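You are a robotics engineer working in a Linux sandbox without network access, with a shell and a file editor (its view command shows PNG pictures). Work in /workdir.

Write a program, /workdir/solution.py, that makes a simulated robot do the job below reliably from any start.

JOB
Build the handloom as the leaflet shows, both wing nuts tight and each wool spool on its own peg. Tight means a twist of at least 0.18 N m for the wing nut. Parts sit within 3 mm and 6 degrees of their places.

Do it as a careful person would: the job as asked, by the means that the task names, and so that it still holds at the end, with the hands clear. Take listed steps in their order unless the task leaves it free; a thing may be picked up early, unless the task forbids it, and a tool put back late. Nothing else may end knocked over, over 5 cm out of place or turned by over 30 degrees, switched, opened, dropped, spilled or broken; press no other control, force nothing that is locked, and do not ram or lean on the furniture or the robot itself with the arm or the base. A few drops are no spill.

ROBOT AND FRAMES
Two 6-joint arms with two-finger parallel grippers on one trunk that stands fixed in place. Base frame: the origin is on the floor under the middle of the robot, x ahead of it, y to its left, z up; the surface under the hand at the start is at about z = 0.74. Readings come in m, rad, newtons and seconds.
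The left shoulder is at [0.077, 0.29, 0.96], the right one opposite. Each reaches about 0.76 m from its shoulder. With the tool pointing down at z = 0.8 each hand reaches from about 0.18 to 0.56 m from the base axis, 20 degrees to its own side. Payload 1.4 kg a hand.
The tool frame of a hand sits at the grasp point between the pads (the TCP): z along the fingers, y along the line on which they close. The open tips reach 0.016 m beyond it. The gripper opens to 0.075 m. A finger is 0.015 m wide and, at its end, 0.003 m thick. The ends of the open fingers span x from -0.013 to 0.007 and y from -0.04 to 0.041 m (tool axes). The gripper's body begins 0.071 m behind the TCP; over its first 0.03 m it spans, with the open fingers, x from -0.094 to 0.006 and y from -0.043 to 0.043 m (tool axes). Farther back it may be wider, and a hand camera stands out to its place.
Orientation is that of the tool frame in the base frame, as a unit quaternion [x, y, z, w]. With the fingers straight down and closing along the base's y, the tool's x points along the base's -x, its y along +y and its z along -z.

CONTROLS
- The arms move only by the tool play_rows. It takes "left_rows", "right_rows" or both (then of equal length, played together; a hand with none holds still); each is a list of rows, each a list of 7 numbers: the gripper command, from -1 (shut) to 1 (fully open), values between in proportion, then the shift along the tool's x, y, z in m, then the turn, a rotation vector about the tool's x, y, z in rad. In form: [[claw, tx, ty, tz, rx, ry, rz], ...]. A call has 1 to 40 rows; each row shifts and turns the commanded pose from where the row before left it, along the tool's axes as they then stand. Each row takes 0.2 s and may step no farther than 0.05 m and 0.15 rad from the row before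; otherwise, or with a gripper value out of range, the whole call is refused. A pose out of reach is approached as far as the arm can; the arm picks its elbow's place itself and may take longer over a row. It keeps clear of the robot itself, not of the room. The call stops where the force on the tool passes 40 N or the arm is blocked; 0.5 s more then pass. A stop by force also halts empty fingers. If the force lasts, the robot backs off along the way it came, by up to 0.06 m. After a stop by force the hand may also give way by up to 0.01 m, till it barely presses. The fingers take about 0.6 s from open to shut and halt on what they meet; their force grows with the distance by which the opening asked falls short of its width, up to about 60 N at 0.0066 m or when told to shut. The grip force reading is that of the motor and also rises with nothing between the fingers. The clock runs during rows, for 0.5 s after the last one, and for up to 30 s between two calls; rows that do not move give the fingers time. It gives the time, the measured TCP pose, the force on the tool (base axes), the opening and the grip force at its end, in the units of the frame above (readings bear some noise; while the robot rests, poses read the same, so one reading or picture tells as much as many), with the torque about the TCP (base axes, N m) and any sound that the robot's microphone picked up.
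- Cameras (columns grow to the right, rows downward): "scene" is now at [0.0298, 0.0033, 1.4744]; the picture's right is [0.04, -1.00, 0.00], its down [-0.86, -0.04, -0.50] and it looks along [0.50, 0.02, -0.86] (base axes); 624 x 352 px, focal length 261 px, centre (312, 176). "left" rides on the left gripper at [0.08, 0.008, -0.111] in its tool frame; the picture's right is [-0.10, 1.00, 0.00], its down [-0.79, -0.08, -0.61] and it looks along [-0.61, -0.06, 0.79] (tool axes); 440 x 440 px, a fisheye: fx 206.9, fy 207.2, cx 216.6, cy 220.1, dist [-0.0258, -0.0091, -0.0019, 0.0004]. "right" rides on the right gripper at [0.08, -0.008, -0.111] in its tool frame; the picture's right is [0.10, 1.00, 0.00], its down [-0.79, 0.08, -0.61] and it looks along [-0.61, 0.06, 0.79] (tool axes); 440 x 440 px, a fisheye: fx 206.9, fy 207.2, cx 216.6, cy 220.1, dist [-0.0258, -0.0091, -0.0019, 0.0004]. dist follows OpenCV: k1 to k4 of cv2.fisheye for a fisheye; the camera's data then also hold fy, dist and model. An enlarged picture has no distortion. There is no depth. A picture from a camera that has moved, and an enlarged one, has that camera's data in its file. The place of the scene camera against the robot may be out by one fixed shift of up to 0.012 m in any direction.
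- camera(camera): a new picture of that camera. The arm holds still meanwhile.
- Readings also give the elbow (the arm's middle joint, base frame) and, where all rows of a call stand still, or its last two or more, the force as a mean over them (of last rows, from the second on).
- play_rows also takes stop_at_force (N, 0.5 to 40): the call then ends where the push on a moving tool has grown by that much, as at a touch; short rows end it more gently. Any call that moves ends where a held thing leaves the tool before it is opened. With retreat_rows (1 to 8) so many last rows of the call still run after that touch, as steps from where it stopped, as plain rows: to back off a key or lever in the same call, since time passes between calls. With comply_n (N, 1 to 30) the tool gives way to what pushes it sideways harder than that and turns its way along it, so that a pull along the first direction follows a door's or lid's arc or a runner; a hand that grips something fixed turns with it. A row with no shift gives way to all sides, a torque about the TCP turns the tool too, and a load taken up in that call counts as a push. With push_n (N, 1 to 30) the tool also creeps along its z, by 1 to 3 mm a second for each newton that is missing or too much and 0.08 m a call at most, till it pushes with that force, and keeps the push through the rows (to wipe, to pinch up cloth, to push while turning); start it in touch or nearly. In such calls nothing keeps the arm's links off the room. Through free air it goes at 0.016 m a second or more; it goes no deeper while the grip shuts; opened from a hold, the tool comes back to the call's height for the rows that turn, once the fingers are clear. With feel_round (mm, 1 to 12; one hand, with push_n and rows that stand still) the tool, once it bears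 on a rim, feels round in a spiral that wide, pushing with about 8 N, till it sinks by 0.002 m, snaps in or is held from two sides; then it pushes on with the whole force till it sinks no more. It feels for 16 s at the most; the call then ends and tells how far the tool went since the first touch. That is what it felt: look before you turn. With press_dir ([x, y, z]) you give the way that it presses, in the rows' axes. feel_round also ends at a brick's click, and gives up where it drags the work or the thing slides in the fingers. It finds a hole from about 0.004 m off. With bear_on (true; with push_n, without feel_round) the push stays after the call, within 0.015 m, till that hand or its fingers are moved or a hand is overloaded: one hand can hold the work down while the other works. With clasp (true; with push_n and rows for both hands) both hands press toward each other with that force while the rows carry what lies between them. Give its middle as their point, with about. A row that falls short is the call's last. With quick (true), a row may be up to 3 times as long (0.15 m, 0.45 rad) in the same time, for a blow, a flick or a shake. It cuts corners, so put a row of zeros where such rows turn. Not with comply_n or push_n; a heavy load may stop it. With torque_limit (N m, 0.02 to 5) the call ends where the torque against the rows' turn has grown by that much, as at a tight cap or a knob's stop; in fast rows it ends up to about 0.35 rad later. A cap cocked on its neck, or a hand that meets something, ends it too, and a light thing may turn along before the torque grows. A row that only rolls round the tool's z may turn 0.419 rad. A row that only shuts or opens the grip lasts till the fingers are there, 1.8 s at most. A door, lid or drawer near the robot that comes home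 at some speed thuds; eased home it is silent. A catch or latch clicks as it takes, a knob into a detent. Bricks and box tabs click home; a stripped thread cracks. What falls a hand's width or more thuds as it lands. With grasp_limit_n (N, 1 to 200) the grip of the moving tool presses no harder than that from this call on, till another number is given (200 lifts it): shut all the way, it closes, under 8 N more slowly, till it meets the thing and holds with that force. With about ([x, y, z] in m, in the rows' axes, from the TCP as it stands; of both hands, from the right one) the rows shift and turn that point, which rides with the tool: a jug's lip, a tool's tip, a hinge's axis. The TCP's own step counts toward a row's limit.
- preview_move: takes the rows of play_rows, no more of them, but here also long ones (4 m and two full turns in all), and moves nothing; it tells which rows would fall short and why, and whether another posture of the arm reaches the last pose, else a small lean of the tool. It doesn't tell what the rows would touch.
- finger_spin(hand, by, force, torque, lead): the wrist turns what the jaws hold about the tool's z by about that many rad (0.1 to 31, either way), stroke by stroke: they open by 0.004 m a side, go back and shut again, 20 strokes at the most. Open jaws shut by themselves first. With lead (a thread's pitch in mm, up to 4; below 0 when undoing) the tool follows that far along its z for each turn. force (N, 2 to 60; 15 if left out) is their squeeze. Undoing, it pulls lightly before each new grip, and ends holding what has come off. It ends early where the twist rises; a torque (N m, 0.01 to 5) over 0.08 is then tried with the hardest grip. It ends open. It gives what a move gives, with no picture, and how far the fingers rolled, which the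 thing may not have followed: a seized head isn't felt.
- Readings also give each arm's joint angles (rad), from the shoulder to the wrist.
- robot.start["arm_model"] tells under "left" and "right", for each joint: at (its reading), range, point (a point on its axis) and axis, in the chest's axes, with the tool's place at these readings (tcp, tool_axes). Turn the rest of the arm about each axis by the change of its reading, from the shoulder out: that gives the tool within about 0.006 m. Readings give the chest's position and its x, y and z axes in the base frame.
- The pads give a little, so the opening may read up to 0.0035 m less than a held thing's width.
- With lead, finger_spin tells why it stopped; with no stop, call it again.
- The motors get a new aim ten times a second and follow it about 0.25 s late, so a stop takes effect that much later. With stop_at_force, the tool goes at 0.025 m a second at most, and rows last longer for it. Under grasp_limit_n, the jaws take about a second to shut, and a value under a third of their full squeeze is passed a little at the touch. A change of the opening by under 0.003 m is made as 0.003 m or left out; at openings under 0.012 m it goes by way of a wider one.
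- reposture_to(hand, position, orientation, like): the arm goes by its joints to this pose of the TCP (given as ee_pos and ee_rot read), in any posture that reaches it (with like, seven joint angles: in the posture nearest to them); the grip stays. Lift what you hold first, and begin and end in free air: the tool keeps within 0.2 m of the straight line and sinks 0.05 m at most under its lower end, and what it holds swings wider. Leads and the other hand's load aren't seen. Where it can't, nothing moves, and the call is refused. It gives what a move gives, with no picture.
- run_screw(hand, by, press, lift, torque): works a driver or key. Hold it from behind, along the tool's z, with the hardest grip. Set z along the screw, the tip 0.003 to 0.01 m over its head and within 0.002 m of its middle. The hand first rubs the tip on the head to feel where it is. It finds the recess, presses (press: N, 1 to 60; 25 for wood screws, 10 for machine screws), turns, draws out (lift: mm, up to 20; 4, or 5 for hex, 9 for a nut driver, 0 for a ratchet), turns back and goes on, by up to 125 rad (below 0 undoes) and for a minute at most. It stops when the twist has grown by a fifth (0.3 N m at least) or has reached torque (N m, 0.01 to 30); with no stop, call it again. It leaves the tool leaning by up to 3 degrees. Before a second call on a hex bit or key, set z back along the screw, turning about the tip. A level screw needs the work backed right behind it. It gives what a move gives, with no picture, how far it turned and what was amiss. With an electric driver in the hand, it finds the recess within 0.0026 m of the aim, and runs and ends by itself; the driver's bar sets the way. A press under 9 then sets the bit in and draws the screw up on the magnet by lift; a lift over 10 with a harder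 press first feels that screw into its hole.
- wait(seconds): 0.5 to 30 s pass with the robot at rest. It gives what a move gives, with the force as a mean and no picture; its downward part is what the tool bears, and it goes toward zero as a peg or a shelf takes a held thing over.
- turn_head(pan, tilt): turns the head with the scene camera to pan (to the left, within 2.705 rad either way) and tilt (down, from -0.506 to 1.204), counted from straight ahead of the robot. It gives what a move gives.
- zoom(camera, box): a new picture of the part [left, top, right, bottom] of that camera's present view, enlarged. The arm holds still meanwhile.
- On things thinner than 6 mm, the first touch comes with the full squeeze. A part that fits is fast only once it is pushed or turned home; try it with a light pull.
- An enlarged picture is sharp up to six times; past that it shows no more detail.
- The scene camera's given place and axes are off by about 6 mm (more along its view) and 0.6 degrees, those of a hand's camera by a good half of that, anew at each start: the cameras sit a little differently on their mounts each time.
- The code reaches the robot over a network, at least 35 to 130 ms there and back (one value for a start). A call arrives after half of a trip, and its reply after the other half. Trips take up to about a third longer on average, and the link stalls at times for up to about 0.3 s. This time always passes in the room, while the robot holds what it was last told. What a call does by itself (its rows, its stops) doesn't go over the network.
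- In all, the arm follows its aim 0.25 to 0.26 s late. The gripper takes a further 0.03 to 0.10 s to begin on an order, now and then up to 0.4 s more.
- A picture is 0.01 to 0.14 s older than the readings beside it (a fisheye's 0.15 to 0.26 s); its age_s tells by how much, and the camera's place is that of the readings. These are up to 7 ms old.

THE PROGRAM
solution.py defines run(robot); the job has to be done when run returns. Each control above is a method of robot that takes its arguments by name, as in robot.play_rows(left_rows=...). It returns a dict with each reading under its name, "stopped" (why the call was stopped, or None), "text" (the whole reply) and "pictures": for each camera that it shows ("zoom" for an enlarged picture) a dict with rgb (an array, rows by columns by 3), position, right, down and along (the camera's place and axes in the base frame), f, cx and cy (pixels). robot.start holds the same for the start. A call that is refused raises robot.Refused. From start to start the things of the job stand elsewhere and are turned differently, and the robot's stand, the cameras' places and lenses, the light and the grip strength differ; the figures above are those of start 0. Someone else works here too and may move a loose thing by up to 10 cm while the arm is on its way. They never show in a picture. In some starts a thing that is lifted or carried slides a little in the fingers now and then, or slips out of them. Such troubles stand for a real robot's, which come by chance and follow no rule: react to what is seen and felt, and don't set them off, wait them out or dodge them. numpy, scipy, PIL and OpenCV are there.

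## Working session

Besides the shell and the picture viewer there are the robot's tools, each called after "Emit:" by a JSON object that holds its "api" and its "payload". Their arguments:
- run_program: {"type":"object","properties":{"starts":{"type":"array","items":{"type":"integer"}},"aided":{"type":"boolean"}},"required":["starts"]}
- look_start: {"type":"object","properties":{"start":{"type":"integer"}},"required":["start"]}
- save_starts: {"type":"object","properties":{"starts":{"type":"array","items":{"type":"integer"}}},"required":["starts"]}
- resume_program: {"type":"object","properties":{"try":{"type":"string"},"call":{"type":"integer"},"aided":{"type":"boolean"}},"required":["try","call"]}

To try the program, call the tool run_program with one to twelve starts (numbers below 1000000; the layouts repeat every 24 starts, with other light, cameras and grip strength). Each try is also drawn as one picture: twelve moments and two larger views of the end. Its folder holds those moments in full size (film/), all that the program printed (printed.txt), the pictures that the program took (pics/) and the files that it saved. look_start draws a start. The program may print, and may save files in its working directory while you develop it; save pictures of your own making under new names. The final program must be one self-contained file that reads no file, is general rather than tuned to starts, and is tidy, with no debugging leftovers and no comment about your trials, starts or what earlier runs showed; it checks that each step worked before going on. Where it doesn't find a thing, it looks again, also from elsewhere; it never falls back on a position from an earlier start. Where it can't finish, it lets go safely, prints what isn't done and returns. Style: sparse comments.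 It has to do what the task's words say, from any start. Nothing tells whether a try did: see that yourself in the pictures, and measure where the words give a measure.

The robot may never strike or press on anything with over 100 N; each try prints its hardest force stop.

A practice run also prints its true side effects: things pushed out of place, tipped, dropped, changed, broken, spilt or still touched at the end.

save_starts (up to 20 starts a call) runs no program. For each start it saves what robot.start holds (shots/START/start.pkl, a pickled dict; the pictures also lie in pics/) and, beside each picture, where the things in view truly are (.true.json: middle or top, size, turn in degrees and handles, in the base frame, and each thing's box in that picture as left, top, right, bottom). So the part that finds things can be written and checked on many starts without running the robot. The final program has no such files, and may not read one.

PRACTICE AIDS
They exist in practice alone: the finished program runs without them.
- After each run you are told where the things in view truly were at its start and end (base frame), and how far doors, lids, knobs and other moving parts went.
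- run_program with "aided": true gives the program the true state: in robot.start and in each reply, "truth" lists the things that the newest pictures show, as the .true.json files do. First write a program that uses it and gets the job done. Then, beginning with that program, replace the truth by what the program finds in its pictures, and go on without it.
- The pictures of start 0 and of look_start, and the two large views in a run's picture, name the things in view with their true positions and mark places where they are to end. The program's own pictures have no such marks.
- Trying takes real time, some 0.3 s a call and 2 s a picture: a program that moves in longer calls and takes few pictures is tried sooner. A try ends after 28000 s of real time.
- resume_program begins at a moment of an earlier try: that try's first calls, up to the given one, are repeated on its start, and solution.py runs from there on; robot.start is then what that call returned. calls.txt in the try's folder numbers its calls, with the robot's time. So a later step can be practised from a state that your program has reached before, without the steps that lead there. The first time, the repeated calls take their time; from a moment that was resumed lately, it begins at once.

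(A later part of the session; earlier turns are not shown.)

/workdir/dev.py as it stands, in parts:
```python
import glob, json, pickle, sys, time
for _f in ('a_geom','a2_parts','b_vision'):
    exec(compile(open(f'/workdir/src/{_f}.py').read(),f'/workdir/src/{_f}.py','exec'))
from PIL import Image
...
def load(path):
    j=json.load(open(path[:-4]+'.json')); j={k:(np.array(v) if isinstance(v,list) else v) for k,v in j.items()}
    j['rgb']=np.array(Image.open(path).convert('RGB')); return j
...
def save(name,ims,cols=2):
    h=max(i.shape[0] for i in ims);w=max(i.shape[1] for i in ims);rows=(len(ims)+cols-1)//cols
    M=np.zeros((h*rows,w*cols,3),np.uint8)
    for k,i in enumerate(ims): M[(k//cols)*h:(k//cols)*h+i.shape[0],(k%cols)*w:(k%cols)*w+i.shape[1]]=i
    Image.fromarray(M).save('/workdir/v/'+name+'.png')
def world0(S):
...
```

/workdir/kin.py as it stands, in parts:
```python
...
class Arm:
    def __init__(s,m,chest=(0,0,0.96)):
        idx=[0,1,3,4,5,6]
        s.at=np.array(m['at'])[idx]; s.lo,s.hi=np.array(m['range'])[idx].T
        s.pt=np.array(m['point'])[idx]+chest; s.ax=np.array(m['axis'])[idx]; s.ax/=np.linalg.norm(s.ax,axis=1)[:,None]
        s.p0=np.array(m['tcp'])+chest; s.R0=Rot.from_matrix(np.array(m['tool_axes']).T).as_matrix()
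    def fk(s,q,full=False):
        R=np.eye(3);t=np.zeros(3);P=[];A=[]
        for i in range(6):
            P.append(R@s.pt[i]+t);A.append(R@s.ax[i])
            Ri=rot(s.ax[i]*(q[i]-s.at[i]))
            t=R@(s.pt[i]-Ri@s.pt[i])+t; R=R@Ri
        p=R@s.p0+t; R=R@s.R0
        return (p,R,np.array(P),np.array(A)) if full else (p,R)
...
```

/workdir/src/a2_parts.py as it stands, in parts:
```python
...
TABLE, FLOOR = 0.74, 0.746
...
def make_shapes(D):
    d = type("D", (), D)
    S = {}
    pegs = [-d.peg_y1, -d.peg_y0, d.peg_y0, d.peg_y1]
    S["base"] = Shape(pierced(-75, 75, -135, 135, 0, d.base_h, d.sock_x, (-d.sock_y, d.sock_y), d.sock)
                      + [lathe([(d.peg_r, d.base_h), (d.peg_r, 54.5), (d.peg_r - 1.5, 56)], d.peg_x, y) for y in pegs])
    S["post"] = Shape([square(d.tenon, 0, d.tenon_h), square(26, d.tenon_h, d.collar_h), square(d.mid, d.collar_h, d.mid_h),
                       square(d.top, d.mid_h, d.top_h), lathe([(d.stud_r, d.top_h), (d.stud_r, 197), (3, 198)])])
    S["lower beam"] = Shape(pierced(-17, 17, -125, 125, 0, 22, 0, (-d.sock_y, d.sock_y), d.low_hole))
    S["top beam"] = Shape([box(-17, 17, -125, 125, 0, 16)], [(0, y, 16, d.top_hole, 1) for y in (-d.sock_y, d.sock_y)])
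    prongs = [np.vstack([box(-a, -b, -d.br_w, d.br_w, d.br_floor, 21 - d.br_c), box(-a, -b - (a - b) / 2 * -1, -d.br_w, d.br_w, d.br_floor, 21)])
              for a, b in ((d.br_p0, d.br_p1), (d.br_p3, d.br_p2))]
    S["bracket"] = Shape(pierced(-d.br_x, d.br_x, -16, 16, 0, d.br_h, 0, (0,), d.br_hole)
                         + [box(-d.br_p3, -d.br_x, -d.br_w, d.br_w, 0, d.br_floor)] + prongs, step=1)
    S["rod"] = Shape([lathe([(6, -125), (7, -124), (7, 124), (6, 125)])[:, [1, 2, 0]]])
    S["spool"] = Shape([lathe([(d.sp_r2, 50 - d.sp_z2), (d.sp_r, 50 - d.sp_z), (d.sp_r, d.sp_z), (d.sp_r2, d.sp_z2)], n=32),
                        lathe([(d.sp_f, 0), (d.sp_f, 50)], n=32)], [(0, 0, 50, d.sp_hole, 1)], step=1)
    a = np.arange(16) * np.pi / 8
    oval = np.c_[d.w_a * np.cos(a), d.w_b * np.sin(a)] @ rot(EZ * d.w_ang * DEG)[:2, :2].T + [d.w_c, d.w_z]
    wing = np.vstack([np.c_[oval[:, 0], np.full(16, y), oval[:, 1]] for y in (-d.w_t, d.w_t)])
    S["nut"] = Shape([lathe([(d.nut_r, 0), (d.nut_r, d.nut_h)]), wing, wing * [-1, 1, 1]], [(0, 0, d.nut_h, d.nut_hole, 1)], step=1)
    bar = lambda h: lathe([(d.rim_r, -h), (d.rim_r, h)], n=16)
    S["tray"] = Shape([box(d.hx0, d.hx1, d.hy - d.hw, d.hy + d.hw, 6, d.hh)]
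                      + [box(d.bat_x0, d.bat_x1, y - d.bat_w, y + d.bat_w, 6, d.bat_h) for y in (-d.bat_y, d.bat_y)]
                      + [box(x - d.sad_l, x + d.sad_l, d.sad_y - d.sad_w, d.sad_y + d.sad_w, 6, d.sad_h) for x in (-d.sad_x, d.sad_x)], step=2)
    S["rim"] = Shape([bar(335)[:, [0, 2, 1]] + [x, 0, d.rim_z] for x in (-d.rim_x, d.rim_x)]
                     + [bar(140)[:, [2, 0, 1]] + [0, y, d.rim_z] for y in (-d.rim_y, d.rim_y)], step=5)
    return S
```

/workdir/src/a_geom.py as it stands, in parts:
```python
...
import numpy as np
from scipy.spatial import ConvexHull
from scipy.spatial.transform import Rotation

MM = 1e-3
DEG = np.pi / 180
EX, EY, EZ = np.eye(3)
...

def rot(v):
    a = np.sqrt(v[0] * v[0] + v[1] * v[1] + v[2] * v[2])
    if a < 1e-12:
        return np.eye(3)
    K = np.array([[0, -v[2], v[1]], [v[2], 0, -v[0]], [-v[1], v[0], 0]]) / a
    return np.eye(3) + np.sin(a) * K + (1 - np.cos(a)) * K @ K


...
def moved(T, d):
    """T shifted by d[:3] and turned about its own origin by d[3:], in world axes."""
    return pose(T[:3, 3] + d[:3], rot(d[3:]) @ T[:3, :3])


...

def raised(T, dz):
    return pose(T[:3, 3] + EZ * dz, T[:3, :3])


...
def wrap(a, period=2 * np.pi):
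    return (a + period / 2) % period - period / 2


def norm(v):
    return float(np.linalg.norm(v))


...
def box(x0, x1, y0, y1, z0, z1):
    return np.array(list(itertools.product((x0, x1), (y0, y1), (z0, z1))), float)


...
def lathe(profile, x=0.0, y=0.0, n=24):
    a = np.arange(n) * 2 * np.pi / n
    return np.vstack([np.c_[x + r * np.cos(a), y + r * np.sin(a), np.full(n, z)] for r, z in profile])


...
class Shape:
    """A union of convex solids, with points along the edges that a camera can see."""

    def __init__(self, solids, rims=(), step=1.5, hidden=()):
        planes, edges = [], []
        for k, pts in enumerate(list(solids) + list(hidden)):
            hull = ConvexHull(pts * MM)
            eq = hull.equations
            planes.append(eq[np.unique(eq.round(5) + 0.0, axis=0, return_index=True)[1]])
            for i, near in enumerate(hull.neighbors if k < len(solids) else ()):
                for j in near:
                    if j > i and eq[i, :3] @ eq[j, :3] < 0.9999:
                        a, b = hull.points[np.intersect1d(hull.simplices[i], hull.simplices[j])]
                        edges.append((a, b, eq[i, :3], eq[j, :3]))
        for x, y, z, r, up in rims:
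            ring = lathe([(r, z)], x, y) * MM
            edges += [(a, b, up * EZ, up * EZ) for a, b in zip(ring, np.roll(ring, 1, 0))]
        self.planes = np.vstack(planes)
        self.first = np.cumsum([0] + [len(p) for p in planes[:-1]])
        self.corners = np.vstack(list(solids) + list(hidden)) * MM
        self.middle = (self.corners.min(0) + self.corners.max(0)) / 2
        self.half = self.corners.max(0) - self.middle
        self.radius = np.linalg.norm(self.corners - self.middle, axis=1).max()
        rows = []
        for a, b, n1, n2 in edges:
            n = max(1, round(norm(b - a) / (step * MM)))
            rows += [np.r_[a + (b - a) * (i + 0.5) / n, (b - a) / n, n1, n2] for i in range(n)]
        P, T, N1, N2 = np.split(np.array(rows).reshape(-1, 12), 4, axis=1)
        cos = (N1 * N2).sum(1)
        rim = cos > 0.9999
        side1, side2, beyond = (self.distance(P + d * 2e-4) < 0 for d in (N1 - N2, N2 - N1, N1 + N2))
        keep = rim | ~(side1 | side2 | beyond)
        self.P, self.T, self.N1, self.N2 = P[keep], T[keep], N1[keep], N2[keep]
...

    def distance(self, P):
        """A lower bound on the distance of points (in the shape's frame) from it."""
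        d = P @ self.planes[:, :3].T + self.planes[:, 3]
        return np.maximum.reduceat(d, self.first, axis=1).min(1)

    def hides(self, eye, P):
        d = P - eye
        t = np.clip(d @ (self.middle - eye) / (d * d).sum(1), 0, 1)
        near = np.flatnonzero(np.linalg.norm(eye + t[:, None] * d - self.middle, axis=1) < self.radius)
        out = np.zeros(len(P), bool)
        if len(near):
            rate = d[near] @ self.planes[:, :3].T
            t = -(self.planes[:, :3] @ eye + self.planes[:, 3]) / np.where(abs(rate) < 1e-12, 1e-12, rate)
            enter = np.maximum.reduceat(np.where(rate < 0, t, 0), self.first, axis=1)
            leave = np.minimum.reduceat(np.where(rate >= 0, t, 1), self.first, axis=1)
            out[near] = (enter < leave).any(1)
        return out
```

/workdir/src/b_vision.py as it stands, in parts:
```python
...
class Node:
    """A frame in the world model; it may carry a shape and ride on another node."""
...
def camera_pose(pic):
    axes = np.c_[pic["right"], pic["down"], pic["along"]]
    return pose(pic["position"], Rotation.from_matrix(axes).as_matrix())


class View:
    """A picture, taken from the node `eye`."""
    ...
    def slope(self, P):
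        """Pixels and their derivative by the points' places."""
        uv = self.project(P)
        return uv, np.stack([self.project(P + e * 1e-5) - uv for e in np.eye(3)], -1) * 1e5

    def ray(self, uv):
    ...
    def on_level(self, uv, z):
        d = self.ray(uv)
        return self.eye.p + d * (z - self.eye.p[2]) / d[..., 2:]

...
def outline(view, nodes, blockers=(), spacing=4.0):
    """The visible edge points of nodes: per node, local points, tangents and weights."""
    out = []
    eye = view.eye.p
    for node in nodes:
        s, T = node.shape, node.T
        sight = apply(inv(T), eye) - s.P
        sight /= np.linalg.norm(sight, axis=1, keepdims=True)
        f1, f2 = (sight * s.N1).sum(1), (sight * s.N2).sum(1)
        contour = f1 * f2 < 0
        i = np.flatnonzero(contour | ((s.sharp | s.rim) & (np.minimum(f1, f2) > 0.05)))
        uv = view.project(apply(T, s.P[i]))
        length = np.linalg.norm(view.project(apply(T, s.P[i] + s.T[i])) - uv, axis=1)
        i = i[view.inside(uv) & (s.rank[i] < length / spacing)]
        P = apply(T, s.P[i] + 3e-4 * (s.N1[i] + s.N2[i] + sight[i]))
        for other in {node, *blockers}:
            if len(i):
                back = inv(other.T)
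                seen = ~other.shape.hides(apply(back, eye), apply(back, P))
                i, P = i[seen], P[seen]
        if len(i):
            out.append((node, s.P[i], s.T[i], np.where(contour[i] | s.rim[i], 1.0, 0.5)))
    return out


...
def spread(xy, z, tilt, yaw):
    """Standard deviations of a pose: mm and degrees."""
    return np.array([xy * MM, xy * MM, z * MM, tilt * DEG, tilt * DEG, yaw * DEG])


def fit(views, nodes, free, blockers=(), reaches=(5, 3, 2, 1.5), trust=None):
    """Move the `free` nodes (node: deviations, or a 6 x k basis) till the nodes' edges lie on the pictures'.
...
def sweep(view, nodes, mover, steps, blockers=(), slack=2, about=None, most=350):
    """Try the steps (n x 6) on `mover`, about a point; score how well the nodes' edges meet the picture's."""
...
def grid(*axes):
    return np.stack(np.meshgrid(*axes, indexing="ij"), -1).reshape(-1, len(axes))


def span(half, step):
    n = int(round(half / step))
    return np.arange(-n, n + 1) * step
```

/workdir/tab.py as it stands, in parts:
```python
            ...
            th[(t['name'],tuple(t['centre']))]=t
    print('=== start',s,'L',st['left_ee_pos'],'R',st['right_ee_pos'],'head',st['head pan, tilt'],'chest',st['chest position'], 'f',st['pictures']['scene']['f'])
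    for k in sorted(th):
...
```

View /workdir/v/a.png

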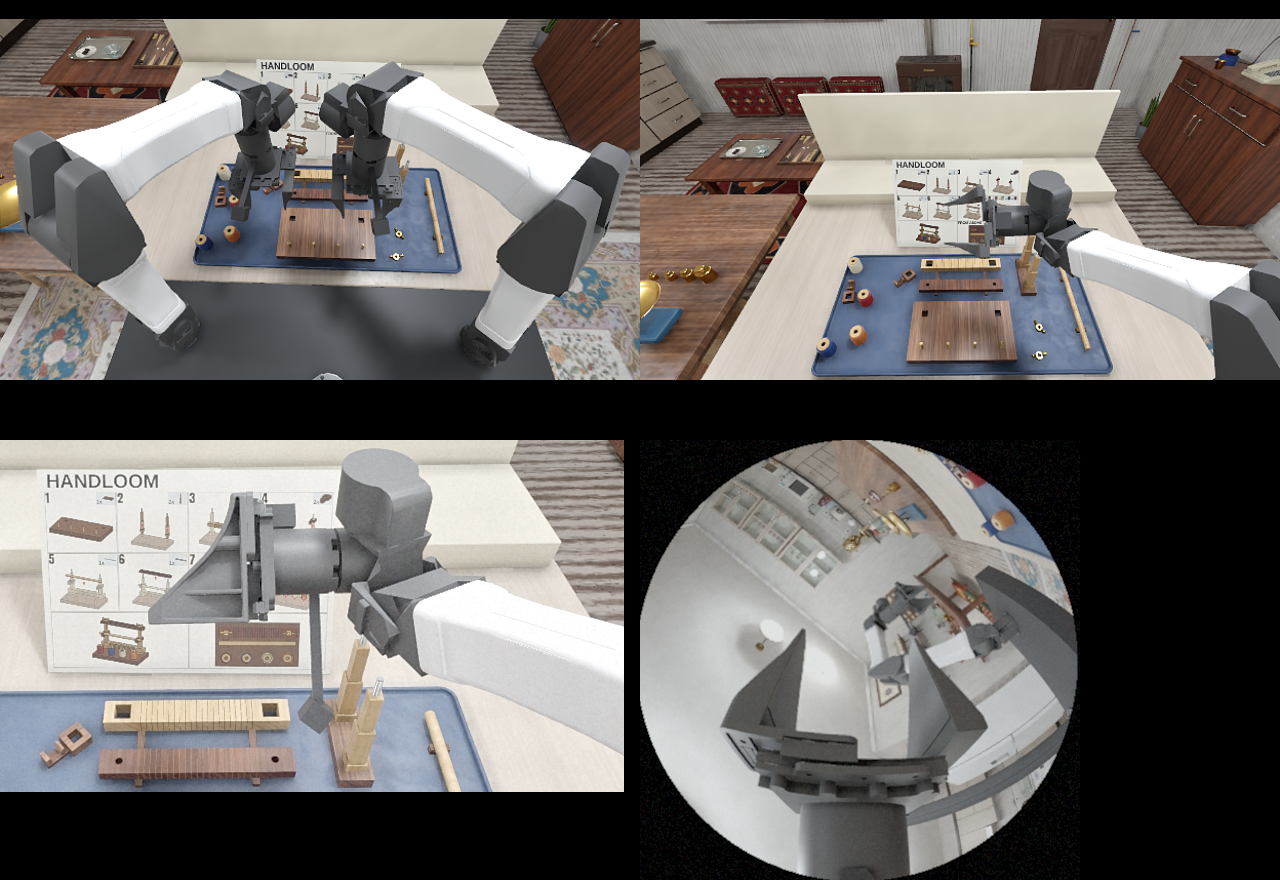

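```bash
cd /workdir; ./py - <<'EOF'
from dev import *
np.set_printoptions(precision=3)
L=dict(pickle.load(open('runs/013_start0/log.pkl','rb')))
sc,big,t=pickle.load(open('mos/14.pkl','rb'))
v=View(sc,Node('e',camera_pose(sc)))
for z in (0.74,0.85,0.88,0.9): print(z,v.on_level(np.array([[105,271.5],[518,270.]]),z))
p=L[('own',-45,1)]['pictures']['right'];w=View(p,Node('e',camera_pose(p)))
for uv in ([345,127],[334,144]):
    a,d=v.eye.p,v.ray([105,271.5]);b,e=w.eye.p,w.ray(uv)
    s=np.linalg.lstsq(np.c_[d,-e],b-a,rcond=None)[0];print(a+s[0]*d,b+s[1]*e)
# leaflet corners, start 0
sc,big,t=pickle.load(open('mos/0.pkl','rb'));v=View(big,Node('e',camera_pose(big)))
im=big['rgb'][200:900,1380:2340].copy()
for x in range(0,960,100):
    for y in range(0,700,100): cv2.circle(im,(x,y),2,(255,0,0),-1)
save('a',[im],1)
EOF
```

```text
0.74 [[ 0.182  0.516  0.74 ]
 [ 0.186 -0.517  0.74 ]]
0.85 [[ 0.159  0.439  0.85 ]
 [ 0.163 -0.44   0.85 ]]
0.88 [[ 0.153  0.418  0.88 ]
 [ 0.157 -0.419  0.88 ]]
0.9 [[ 0.149  0.404  0.9  ]
 [ 0.152 -0.404  0.9  ]]
[0.167 0.464 0.814] [0.16  0.458 0.808]
[0.153 0.418 0.88 ] [0.156 0.42  0.883]
```

View /workdir/v/a.png

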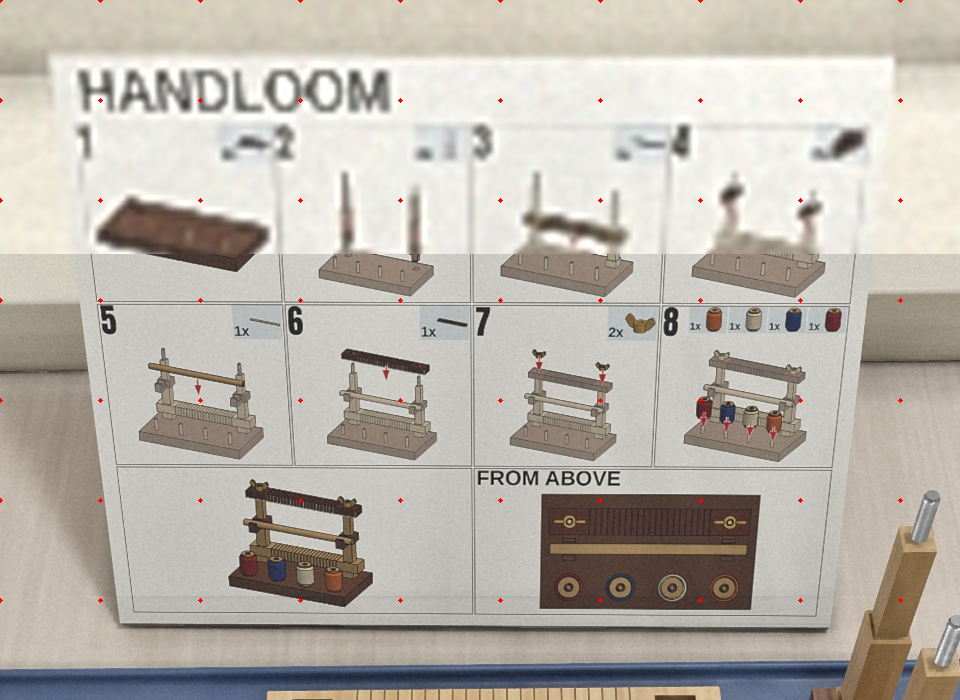

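```bash
cd /workdir; ./py - <<'EOF'
from dev import *
np.set_printoptions(precision=3)
S=make_shapes(D);N=world0(S)
sc,big,t=pickle.load(open('mos/0.pkl','rb'));eye=Node('e',camera_pose(big));v=View(big,eye)
steps=grid([0],[0],[0],*[span(1.5*DEG,0.15*DEG)]*3)
s=sweep(v,N[2:8],eye,steps,N);eye.T=moved(eye.T,steps[s.argmax()]);fit([v],N[:8],{eye:spread(10,10,1,1)},N,(8,6,4,3,2,2))
o=np.array([1380,200])
b=v.on_level(np.array([[120,624],[831,628]])+o,0.743);tp=v.on_level(np.array([[48,54],[895,57]])+o,1.005);print(b,tp)
n=np.cross(b[0]-b[1],tp.mean(0)-b.mean(0));d=v.ray(np.array([[541,494],[761,495],[751,609],[540,608],[116,466],[833,469],[473,467],[472,613]])+o)
P=eye.p+d*(((b[0]-eye.p)@n)/(d@n))[:,None]
ey=(b[0]-b[1])/norm(b[0]-b[1]);up=tp.mean(0)-b.mean(0);print(norm(up),up);up/=norm(up)
print(np.c_[(P-b.mean(0))@ey,(P-b.mean(0))@up])
EOF
```

```text
[[ 0.619  0.232  0.743]
 [ 0.611 -0.191  0.743]] [[ 0.77   0.23   1.005]
 [ 0.761 -0.192  1.005]]
0.3019004959276147 [ 0.15  -0.002  0.262]
[[-0.038  0.08 ]
 [-0.163  0.079]
 [-0.163  0.011]
 [-0.039  0.011]
 [ 0.202  0.095]
 [-0.202  0.094]
 [ 0.     0.095]
 [ 0.002  0.008]]
```

```bash
cd /workdir; mkdir -p old; cp -r src old/src1; mv src/a2_parts.py src/b_kit.py; mv src/b_vision.py src/c_vision.py
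python3 - <<'EOF'
s=open('src/a_geom.py').read()
s=s.replace("from scipy.spatial import ConvexHull\n","from scipy.sparse.csgraph import dijkstra\nfrom scipy.spatial import ConvexHull\n")
a=s.index("def rot(v):");b=s.index("def raised(")
s=s[:a]+'''def skew(v):
    return np.cross(np.eye(3), np.asarray(v, float)[..., None, :])


def rot(v):
    a = np.linalg.norm(v, axis=-1)[..., None, None] + 1e-12
    K = skew(v) / a
    return np.eye(3) + np.sin(a) * K + (1 - np.cos(a)) * K @ K


def rotvec(R):
    return Rotation.from_matrix(R).as_rotvec()


def pose(p=(0, 0, 0), R=None, yaw=0.0):
    R = rot(np.multiply.outer(yaw, EZ)) if R is None else R
    T = np.zeros(np.broadcast_shapes(np.shape(p)[:-1], R.shape[:-2]) + (4, 4))
    T[..., :3, :3], T[..., :3, 3], T[..., 3, 3] = R, p, 1
    return T


def inv(T):
    R = T[..., :3, :3].swapaxes(-1, -2)
    return pose(-(R @ T[..., :3, 3:])[..., 0], R)


def apply(T, P):
    return np.asarray(P) @ T[:3, :3].T + T[:3, 3]


def moved(T, d):
    """T shifted by d[:3] and turned about its own origin by d[3:], in world axes."""
    return pose(T[..., :3, 3] + d[..., :3], rot(d[..., 3:]) @ T[..., :3, :3])


def between(A, B):
    turn = rotvec(B[..., :3, :3] @ A[..., :3, :3].swapaxes(-1, -2))
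    return np.concatenate([B[..., :3, 3] - A[..., :3, 3], turn], -1)


def turned(axis, angle, about=(0, 0, 0)):
    R = rot(np.multiply.outer(angle, axis))
    return pose(about - R @ about, R)


'''+s[b:]
s=s.replace("return pose(T[:3, 3] + EZ * dz, T[:3, :3])","return pose(np.multiply.outer(dz, EZ)) @ T")
s=s.replace('''def __init__(self, solids, rims=(), step=1.5, hidden=()):
        planes, edges = [], []''','''def __init__(self, solids, rims=(), step=1.5, hidden=(), skin=None, grow=0.0):
        planes, edges, faces = [], [], []''')
s=s.replace('''            for i, near in enumerate(hull.neighbors if''','''            faces += list(hull.points[hull.simplices])
            for i, near in enumerate(hull.neighbors if''')
s=s.replace('''        self.planes = np.vstack(planes)
''','''        self.planes, self.grow = np.vstack(planes), grow * MM
''')
s=s.replace('''        rows = []
        for a, b, n1, n2 in edges:''','''        if skin:
            self.skin = self.cover(faces, skin * MM)
        rows = []
        for a, b, n1, n2 in edges:''')
s=s.replace('''    def distance(self, P):''','''    def cover(self, faces, step):
        """Points about a step apart all over the faces."""
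        P = [self.corners]
        for face in faces:
            n = int(2 * np.ptp(face, axis=0).max() / step) + 1
            a, b = np.array(np.triu_indices(n + 1)) / n
            P.append(np.c_[a, b - a, 1 - b] @ face)
        P = np.vstack(P)
        P = P[np.unique(np.rint((P - self.middle) / step), axis=0, return_index=True)[1]]
        return P[self.distance(P) > -0.5 * MM]

    def distance(self, P):''')
s=s.replace("t = -(self.planes[:, :3] @ eye + self.planes[:, 3]) / np","t = (self.grow - self.planes[:, :3] @ eye - self.planes[:, 3]) / np")
s=s.replace("< self.radius)","< self.radius + self.grow)")
open('src/a_geom.py','w').write(s)

s=open('src/b_kit.py').read()
s=s.replace("(3, 198)])])","(3, 198)])], skin=4)").replace("d.low_hole))","d.low_hole), skin=6)").replace("for y in (-d.sock_y, d.sock_y)])\n    prongs","for y in (-d.sock_y, d.sock_y)], skin=6)\n    prongs")
s=s.replace("+ prongs, step=1)","+ prongs, step=1, skin=4)").replace("[:, [1, 2, 0]]])","[:, [1, 2, 0]]], skin=5)").replace("d.sp_hole, 1)], step=1)","d.sp_hole, 1)], step=1, skin=5)").replace("d.nut_hole, 1)], step=1)","d.nut_hole, 1)], step=1, skin=3)")
s=s.replace("for x in (-d.sad_x, d.sad_x)], step=2)","for x in (-d.sad_x, d.sad_x)], step=2)")
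s=s.replace("for y in (-d.rim_y, d.rim_y)], step=5)","for y in (-d.rim_y, d.rim_y)], step=5,\n                     hidden=[box(-172, 172, -367, 367, 0, 6)] + [box(x - 12, x + 12, y - 12, y + 12, 0, 13) for x in (-160, 160) for y in (-355, 355)])")
s=s.replace("    return S\n",'''    slope = rot(EY * 30 * DEG)
    S["leaflet"] = Shape([box(0, 2, -211, 211, 3, 303) @ slope.T, box(-0.6, 0, -163, -38.5, 14, 82.5) @ slope.T], step=3,
                         hidden=[np.vstack([box(20, 195, -205, 205, 0, 1), box(150, 151, -205, 205, 240, 241)])])
    return S


SHAPES = make_shapes(D)


# ---------------------------------------------------------------- the robot's shape

def finger(side):
    def section(z, x, inner, outer, taper=0.0):
        return np.array([[6.2 - (z - 14) / 55, inner, z], [6.2 - (z - 14) / 55, outer, z],
                         [x, inner * 0.65, z], [x, outer - taper, z]]) * [1, side, 1]

    cuts = [section(14, -5.3, 0, 2.8, 1.1), section(-12.5, -29, 1.4, 7.2, 0.9), section(-28, -43, 2.7, 13.3, 0.7),
            section(-48, -66, 4, 25), section(-56, -94, 4, 29), section(-74, -94, 4, 29)]
    pieces = [np.vstack(pair) for pair in zip(cuts, cuts[1:])]
    return (Shape(pieces[:2], step=0.7, skin=2.5, grow=0.8), Shape([], hidden=pieces[2:], skin=7, grow=2))


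def hand(side):
    """The gripper's body, and its camera, which sits towards `side` of the tool's y."""
    body = [box(-94, 6, -45, 45, -91, -66), lathe([(30, -91), (30, -200)], -44, 0, 12), box(-95, -70, -17, 17, -121, -91)]
    cube = box(-11, 11, -11, 11, -24, -2) @ rot(EY * -38 * DEG).T + [80, 8 * side, -111]
    stalk = np.vstack([box(-20, -19, -4, 4, -130, -120), box(80, 81, 8 * side - 4, 8 * side + 4, -127, -118)])
    return Shape([], hidden=body, skin=8, grow=2), Shape([], hidden=[cube, stalk], skin=5, grow=2)


# Upper arm, forearm and wrist, from the shoulder, with the upper arm upright and the rest level.
LINKS = [Shape([], hidden=solids, skin=18, grow=10) for solids in (
    [box(-15, 55, -38, 38, 70, 300)],
    [box(-15, 70, -38, 38, 230, 355), box(60, 290, -32, 32, 294, 356)],
    [box(240, 345, -38, 38, 290, 358), box(295, 373, -33, 33, 355, 422)])]
FINGERS = {side: finger(side) for side in (1, -1)}
STAND = Shape([], hidden=[box(-300, 160, -425, 425, 700, 893)] + [lathe([(68, 880), (68, 1010)], 60, y, 12) for y in (-300, 300)])
TABLETOP = Shape([], hidden=[box(150, 1000, -800, 800, 700, TABLE / MM)])
''')
open('src/b_kit.py','w').write(s)
s=open('dev.py').read()
s=s.replace("for _f in ('a_geom','a2_parts','b_vision'):\n    exec(compile(open(f'/workdir/src/{_f}.py').read(),f'/workdir/src/{_f}.py','exec'))","for _f in sorted(glob.glob('/workdir/src/*.py')):\n    exec(compile(open(_f).read(),_f,'exec'))")
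open('dev.py','w').write(s)
EOF
cat > src/d_arm.py <<'EOF'


# ---------------------------------------------------------------- the arms

JOINTS = [0, 1, 3, 4, 5, 6]
LEVEL = np.array([0, 0, np.pi / 2, 0, np.pi / 2, 0])
FRICTION = np.array([0.007, 0.012, 0.013, 0.012, 0.008, 0.009])
FULL_GAP = 0.075


class Chain:
    """Kinematics of one arm, with a running estimate of how the true tool lies off the joint readings."""

    def __init__(self, model, chest):
        self.zero, self.points = np.array(model["at"])[JOINTS], np.array(model["point"])[JOINTS] + chest
        self.axes = np.array(model["axis"])[JOINTS]
        self.axes /= np.linalg.norm(self.axes, axis=1, keepdims=True)
        self.low, self.high = np.array(model["range"])[JOINTS].T + [[0.14], [-0.14]] * np.array([1, 1, 1, 0.3, 1, 1])
        self.tip = pose(model["tcp"] + chest, Rotation.from_matrix(np.transpose(model["tool_axes"])).as_matrix())
        _, self.tip, self.points, self.axes = self.unfold(LEVEL)
        self.zero = LEVEL
        self.shoulder = np.r_[self.points[0, :2], self.points[1, 2]]
        self.wrist = np.r_[self.points[4, :2], self.points[5, 2]]
        self.mean = np.zeros(42)
        self.cov = np.eye(42)

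    def unfold(self, q):
        """Each link's motion from the zero posture, the tool's pose, and the joints' places and axes."""
        links, points, axes = [pose(np.zeros(np.shape(q)[:-1] + (3,)))], [], []
        for j, (point, axis) in enumerate(zip(self.points, self.axes)):
            points.append(links[-1][..., :3, :3] @ point + links[-1][..., :3, 3])
            axes.append(links[-1][..., :3, :3] @ axis)
            links.append(links[-1] @ turned(axis, q[..., j] - self.zero[j], point))
        return links[1:], links[-1] @ self.tip, np.stack(points, -2), np.stack(axes, -2)

    def jacobian(self, q):
        _, T, points, axes = self.unfold(q)
        return np.concatenate([np.cross(axes, T[..., None, :3, 3] - points), axes], -1).swapaxes(-1, -2)

    def joints(self, T):
        """The elbow-up posture for a tool pose as read, and the room in rad that it leaves to the nearest limit."""
        G = T @ inv(self.tip)
        W = G[..., :3, :3] @ self.wrist + G[..., :3, 3] - self.shoulder
        swing = np.arctan2(W[..., 1], W[..., 0])
        M = rot(np.multiply.outer(-swing, EZ)) @ G[..., :3, :3]
        dip = np.arctan2(-M[..., 2, 0], M[..., 0, 0])
        dip = wrap(dip - 1) + 1
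        upper, fore = self.points[2] - self.points[1], self.points[3] - self.points[2]
        a, b, last = upper[2], np.hypot(fore[0], fore[2]), self.wrist[0] - self.points[3, 0]
        x = np.hypot(W[..., 0], W[..., 1]) - (self.points[1] - self.shoulder)[0] - last * np.cos(dip)
        z = W[..., 2] + last * np.sin(dip)
        span = np.hypot(x, z)
        lean = np.arctan2(x, z) - np.arccos(np.clip((a * a + span ** 2 - b * b) / (2 * a * span), -1, 1))
        droop = np.arctan2(a * np.cos(lean) - z, x - a * np.sin(lean)) + np.arctan2(fore[2], fore[0])
        q = LEVEL + np.stack([swing * self.axes[0, 2], lean, droop - lean, dip - droop,
                              np.arcsin(np.clip(M[..., 1, 0], -1, 1)) * self.axes[4, 2],
                              np.arctan2(-M[..., 1, 2], M[..., 1, 1]) * self.axes[5, 0]], -1)
        room = np.minimum(np.minimum(q - self.low, self.high - q).min(-1), 8 * (a + b - span - 0.004))
        return q, room

    def features(self, q):
        """The tool's pose as read, and how each unknown of the error model shifts and turns it."""
        _, T, points, axes = self.unfold(q)
        p, R = T[..., :3, 3], T[..., :3, :3]
        J = np.concatenate([np.cross(axes, p[..., None, :] - points), axes], -1).swapaxes(-1, -2)
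        masses = ((1.4, (points[..., 1, :] + points[..., 2, :]) / 2, 1), (1.0, (points[..., 2, :] + points[..., 3, :]) / 2, 2),
                  (0.45, points[..., 4, :], 3), (0.4, points[..., 5, :], 4), (0.6, p + R @ [-0.04, 0, -0.1], 5))
        load = sum(9.81 * m * (np.arange(6) <= j) * (axes * np.cross(EZ, at[..., None, :] - points)).sum(-1)
                   for m, at, j in masses)
        world, mount = np.zeros_like(J) + np.eye(6), np.zeros_like(J)
        world[..., :3, 3:] = -skew(p - [0.3, 0, 0.8])
        mount[..., :3, :3] = mount[..., 3:, 3:] = R
        by_joint = (np.full(6, 0.03), load * [0.005, 0.005, 0.005, 0.02, 0.02, 0.02], np.tanh(load / 0.05) * 0.005,
                    (q - [0.4, 0.5, 1.4, 0.8, 1.57, 0]) * 0.008)
        return T, np.concatenate([J * k[..., None, :] for k in by_joint]
                                 + [world * spread(12, 5, 0.3, 0.7), mount * spread(1, 1, 0.25, 0.25),
                                    J * 0.002 + np.diag(spread(0.3, 0.3, 0, 0))], -1)

    def tool_at(self, q):
        T, F = self.features(q)
        return moved(T, F @ self.mean)

    def solve(self, T):
        """Joint readings that bring the true tool to T, and their room."""
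        q, room = self.joints(T)
        for _ in range(2):
            q, room = self.joints(moved(T, -self.features(q)[1] @ self.mean))
        return q, room

    def forget(self, travel):
        """The last six unknowns hold only near one posture."""
        keep = np.r_[np.ones(36), np.full(6, np.exp(-0.1 - travel / 0.5))]
        self.mean *= keep
        self.cov = self.cov * np.outer(keep, keep) + np.diag(1 - keep ** 2 + 1e-5)

    def doubt(self, q):
        F = self.features(q)[1]
        return np.linalg.cholesky(F @ self.cov @ F.T)

    def learn(self, q, T, cov):
        """Take in that the tool was seen at T, with this covariance left."""
        read, F = self.features(q)
        before = F @ self.cov @ F.T
        gain = self.cov @ F.T @ np.linalg.inv(before)
        self.mean += gain @ (between(read, T) - F @ self.mean)
        self.cov += gain @ (cov - before) @ gain.T
EOF
cat > /tmp/k.py <<'EOF'
from dev import *
import kin
L=dict(pickle.load(open('runs/013_start0/log.pkl','rb')));st=L['start']
print({k:len(s.skin) for k,s in SHAPES.items() if hasattr(s,'skin')},[len(s.skin) for s in (*FINGERS[1],*hand(1),*LINKS)])
rng=np.random.default_rng(0)
for h in ('left','right'):
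    c=Chain(st['arm_model'][h],np.array(st['chest position']));a=kin.Arm(st['arm_model'][h])
    Q=np.array([0.3,0.5,1.4,0.8,1.57,0])+rng.uniform(-0.8,0.8,(1000,6))
    t=time.time();T=c.tool_at(Q);q,room=c.solve(T);print(time.time()-t,np.abs(q-Q)[room>0].max(0)*1e3,(room>0).mean(),abs(T[0,:3,3]-a.fk(Q[0])[0]).max())
mount=inv(c.tool_at(np.array(st['arm_model']['right']['at'])[JOINTS]))@camera_pose(st['pictures']['right'])
ims=[];S=SHAPES
for spin in (45,-45,0,-100):
    pic=L[('all',spin,1)]['pictures']['zoom'];v=View(pic,Node('e',camera_pose(pic)))
    T=camera_pose(L[('own',spin,1)]['pictures']['right'])@inv(mount);q,_=c.joints(T);links=c.unfold(q)[0]
    t=Node('t',T);N=[Node('f',T@pose((0,s*0.0375,0)),FINGERS[s][0],t) for s in (1,-1)]
    p2=L[('tip',spin,1)]['pictures']['zoom'];w=View(p2,v.eye)
    steps=np.c_[grid(span(20*MM,1*MM),span(20*MM,1*MM),[0])@v.eye.T[:3,:3].T,np.zeros((41*41,3))];sc=sweep(w,N,t,steps,N);t.T=moved(t.T,steps[sc.argmax()])
    fit([w],N,{t:spread(25,25,3,3)},N,(14,14,10,8,6,4,3,2));X=t.T@inv(T)
    im=cv2.resize((255*(pic['rgb']/255)**0.6).astype(np.uint8),None,fx=1.5,fy=1.5)
    items=[(t.T,s) for s in hand(-1)]+[(n.T,FINGERS[s][1]) for n,s in zip(N,(1,-1))]+[(X@links[j+1]@pose(c.shoulder),s) for j,s in enumerate(LINKS)]
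    for k,(TT,s) in enumerate(items):
        m=np.zeros(im.shape[:2],np.uint8)
        yy,xx=np.mgrid[0:528:2,0:936:2];uv=np.c_[xx.ravel(),yy.ravel()]/1.5
        g=s.grow;s.grow=0;hit=s.hides(apply(inv(TT),v.eye.p),apply(inv(TT),v.eye.p+v.ray(uv)*2)).reshape(yy.shape).astype(np.uint8);s.grow=g
        cs,_=cv2.findContours(cv2.resize(hit,im.shape[1::-1],interpolation=cv2.INTER_NEAREST),cv2.RETR_LIST,cv2.CHAIN_APPROX_NONE)
        cv2.drawContours(im,cs,-1,[(255,0,0),(0,200,0),(0,0,255)][k%3],1)
    ims.append(im)
save('a',ims,2)
EOF
./py /tmp/k.py
```

```text
{'post': 930, 'lower beam': 1136, 'top beam': 698, 'bracket': 489, 'rod': 410, 'spool': 292, 'nut': 225} [648, 343, 902, 245, 226, 305, 213]
0.020178556442260742 [0.56 0.33 0.31 0.45 0.38 0.49] 0.928 0.0001000000000371537
0.01927971839904785 [3.77 0.35 0.61 1.47 1.66 3.58] 0.938 0.00010000000008121221
```

View /workdir/v/a.png

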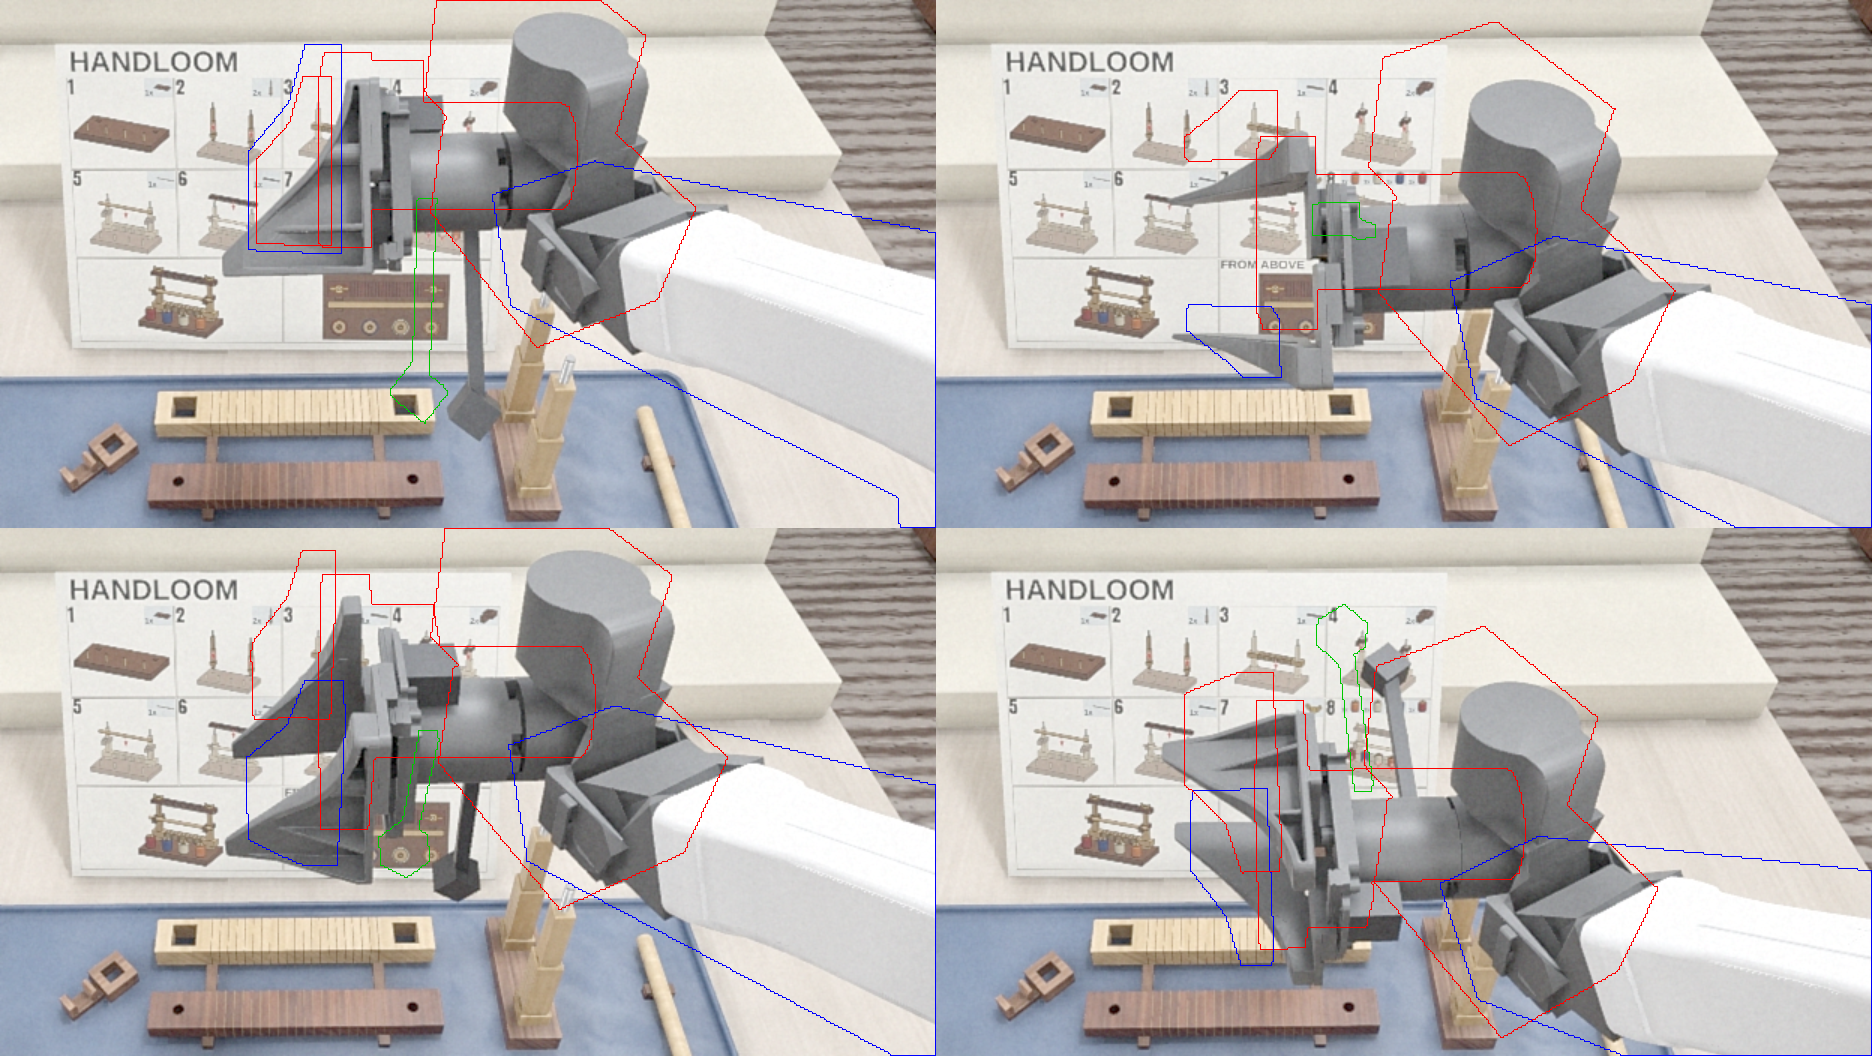

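```bash
cd /workdir; python3 - <<'EOF'
s=open('src/a_geom.py').read()
s=s.replace("def hides(self, eye, P):","def hides(self, eye, P, grow=0.0):").replace("self.radius + self.grow)","self.radius + grow)").replace("t = (self.grow - self","t = (grow - self")
open('src/a_geom.py','w').write(s)
s=open('src/c_vision.py').read()
s=s.replace("other.shape.hides(apply(back, eye), apply(back, P))","other.shape.hides(apply(back, eye), apply(back, P), other.shape.grow * (other is not node))")
open('src/c_vision.py','w').write(s)
s=open('/tmp/k.py').read()
s=s.replace("for spin in (45,-45,0,-100):","for spin in (45,-100):")
open('/tmp/k.py','w').write(s)
EOF
./py /tmp/k.py >/dev/null && echo ok
```

```text
ok
```

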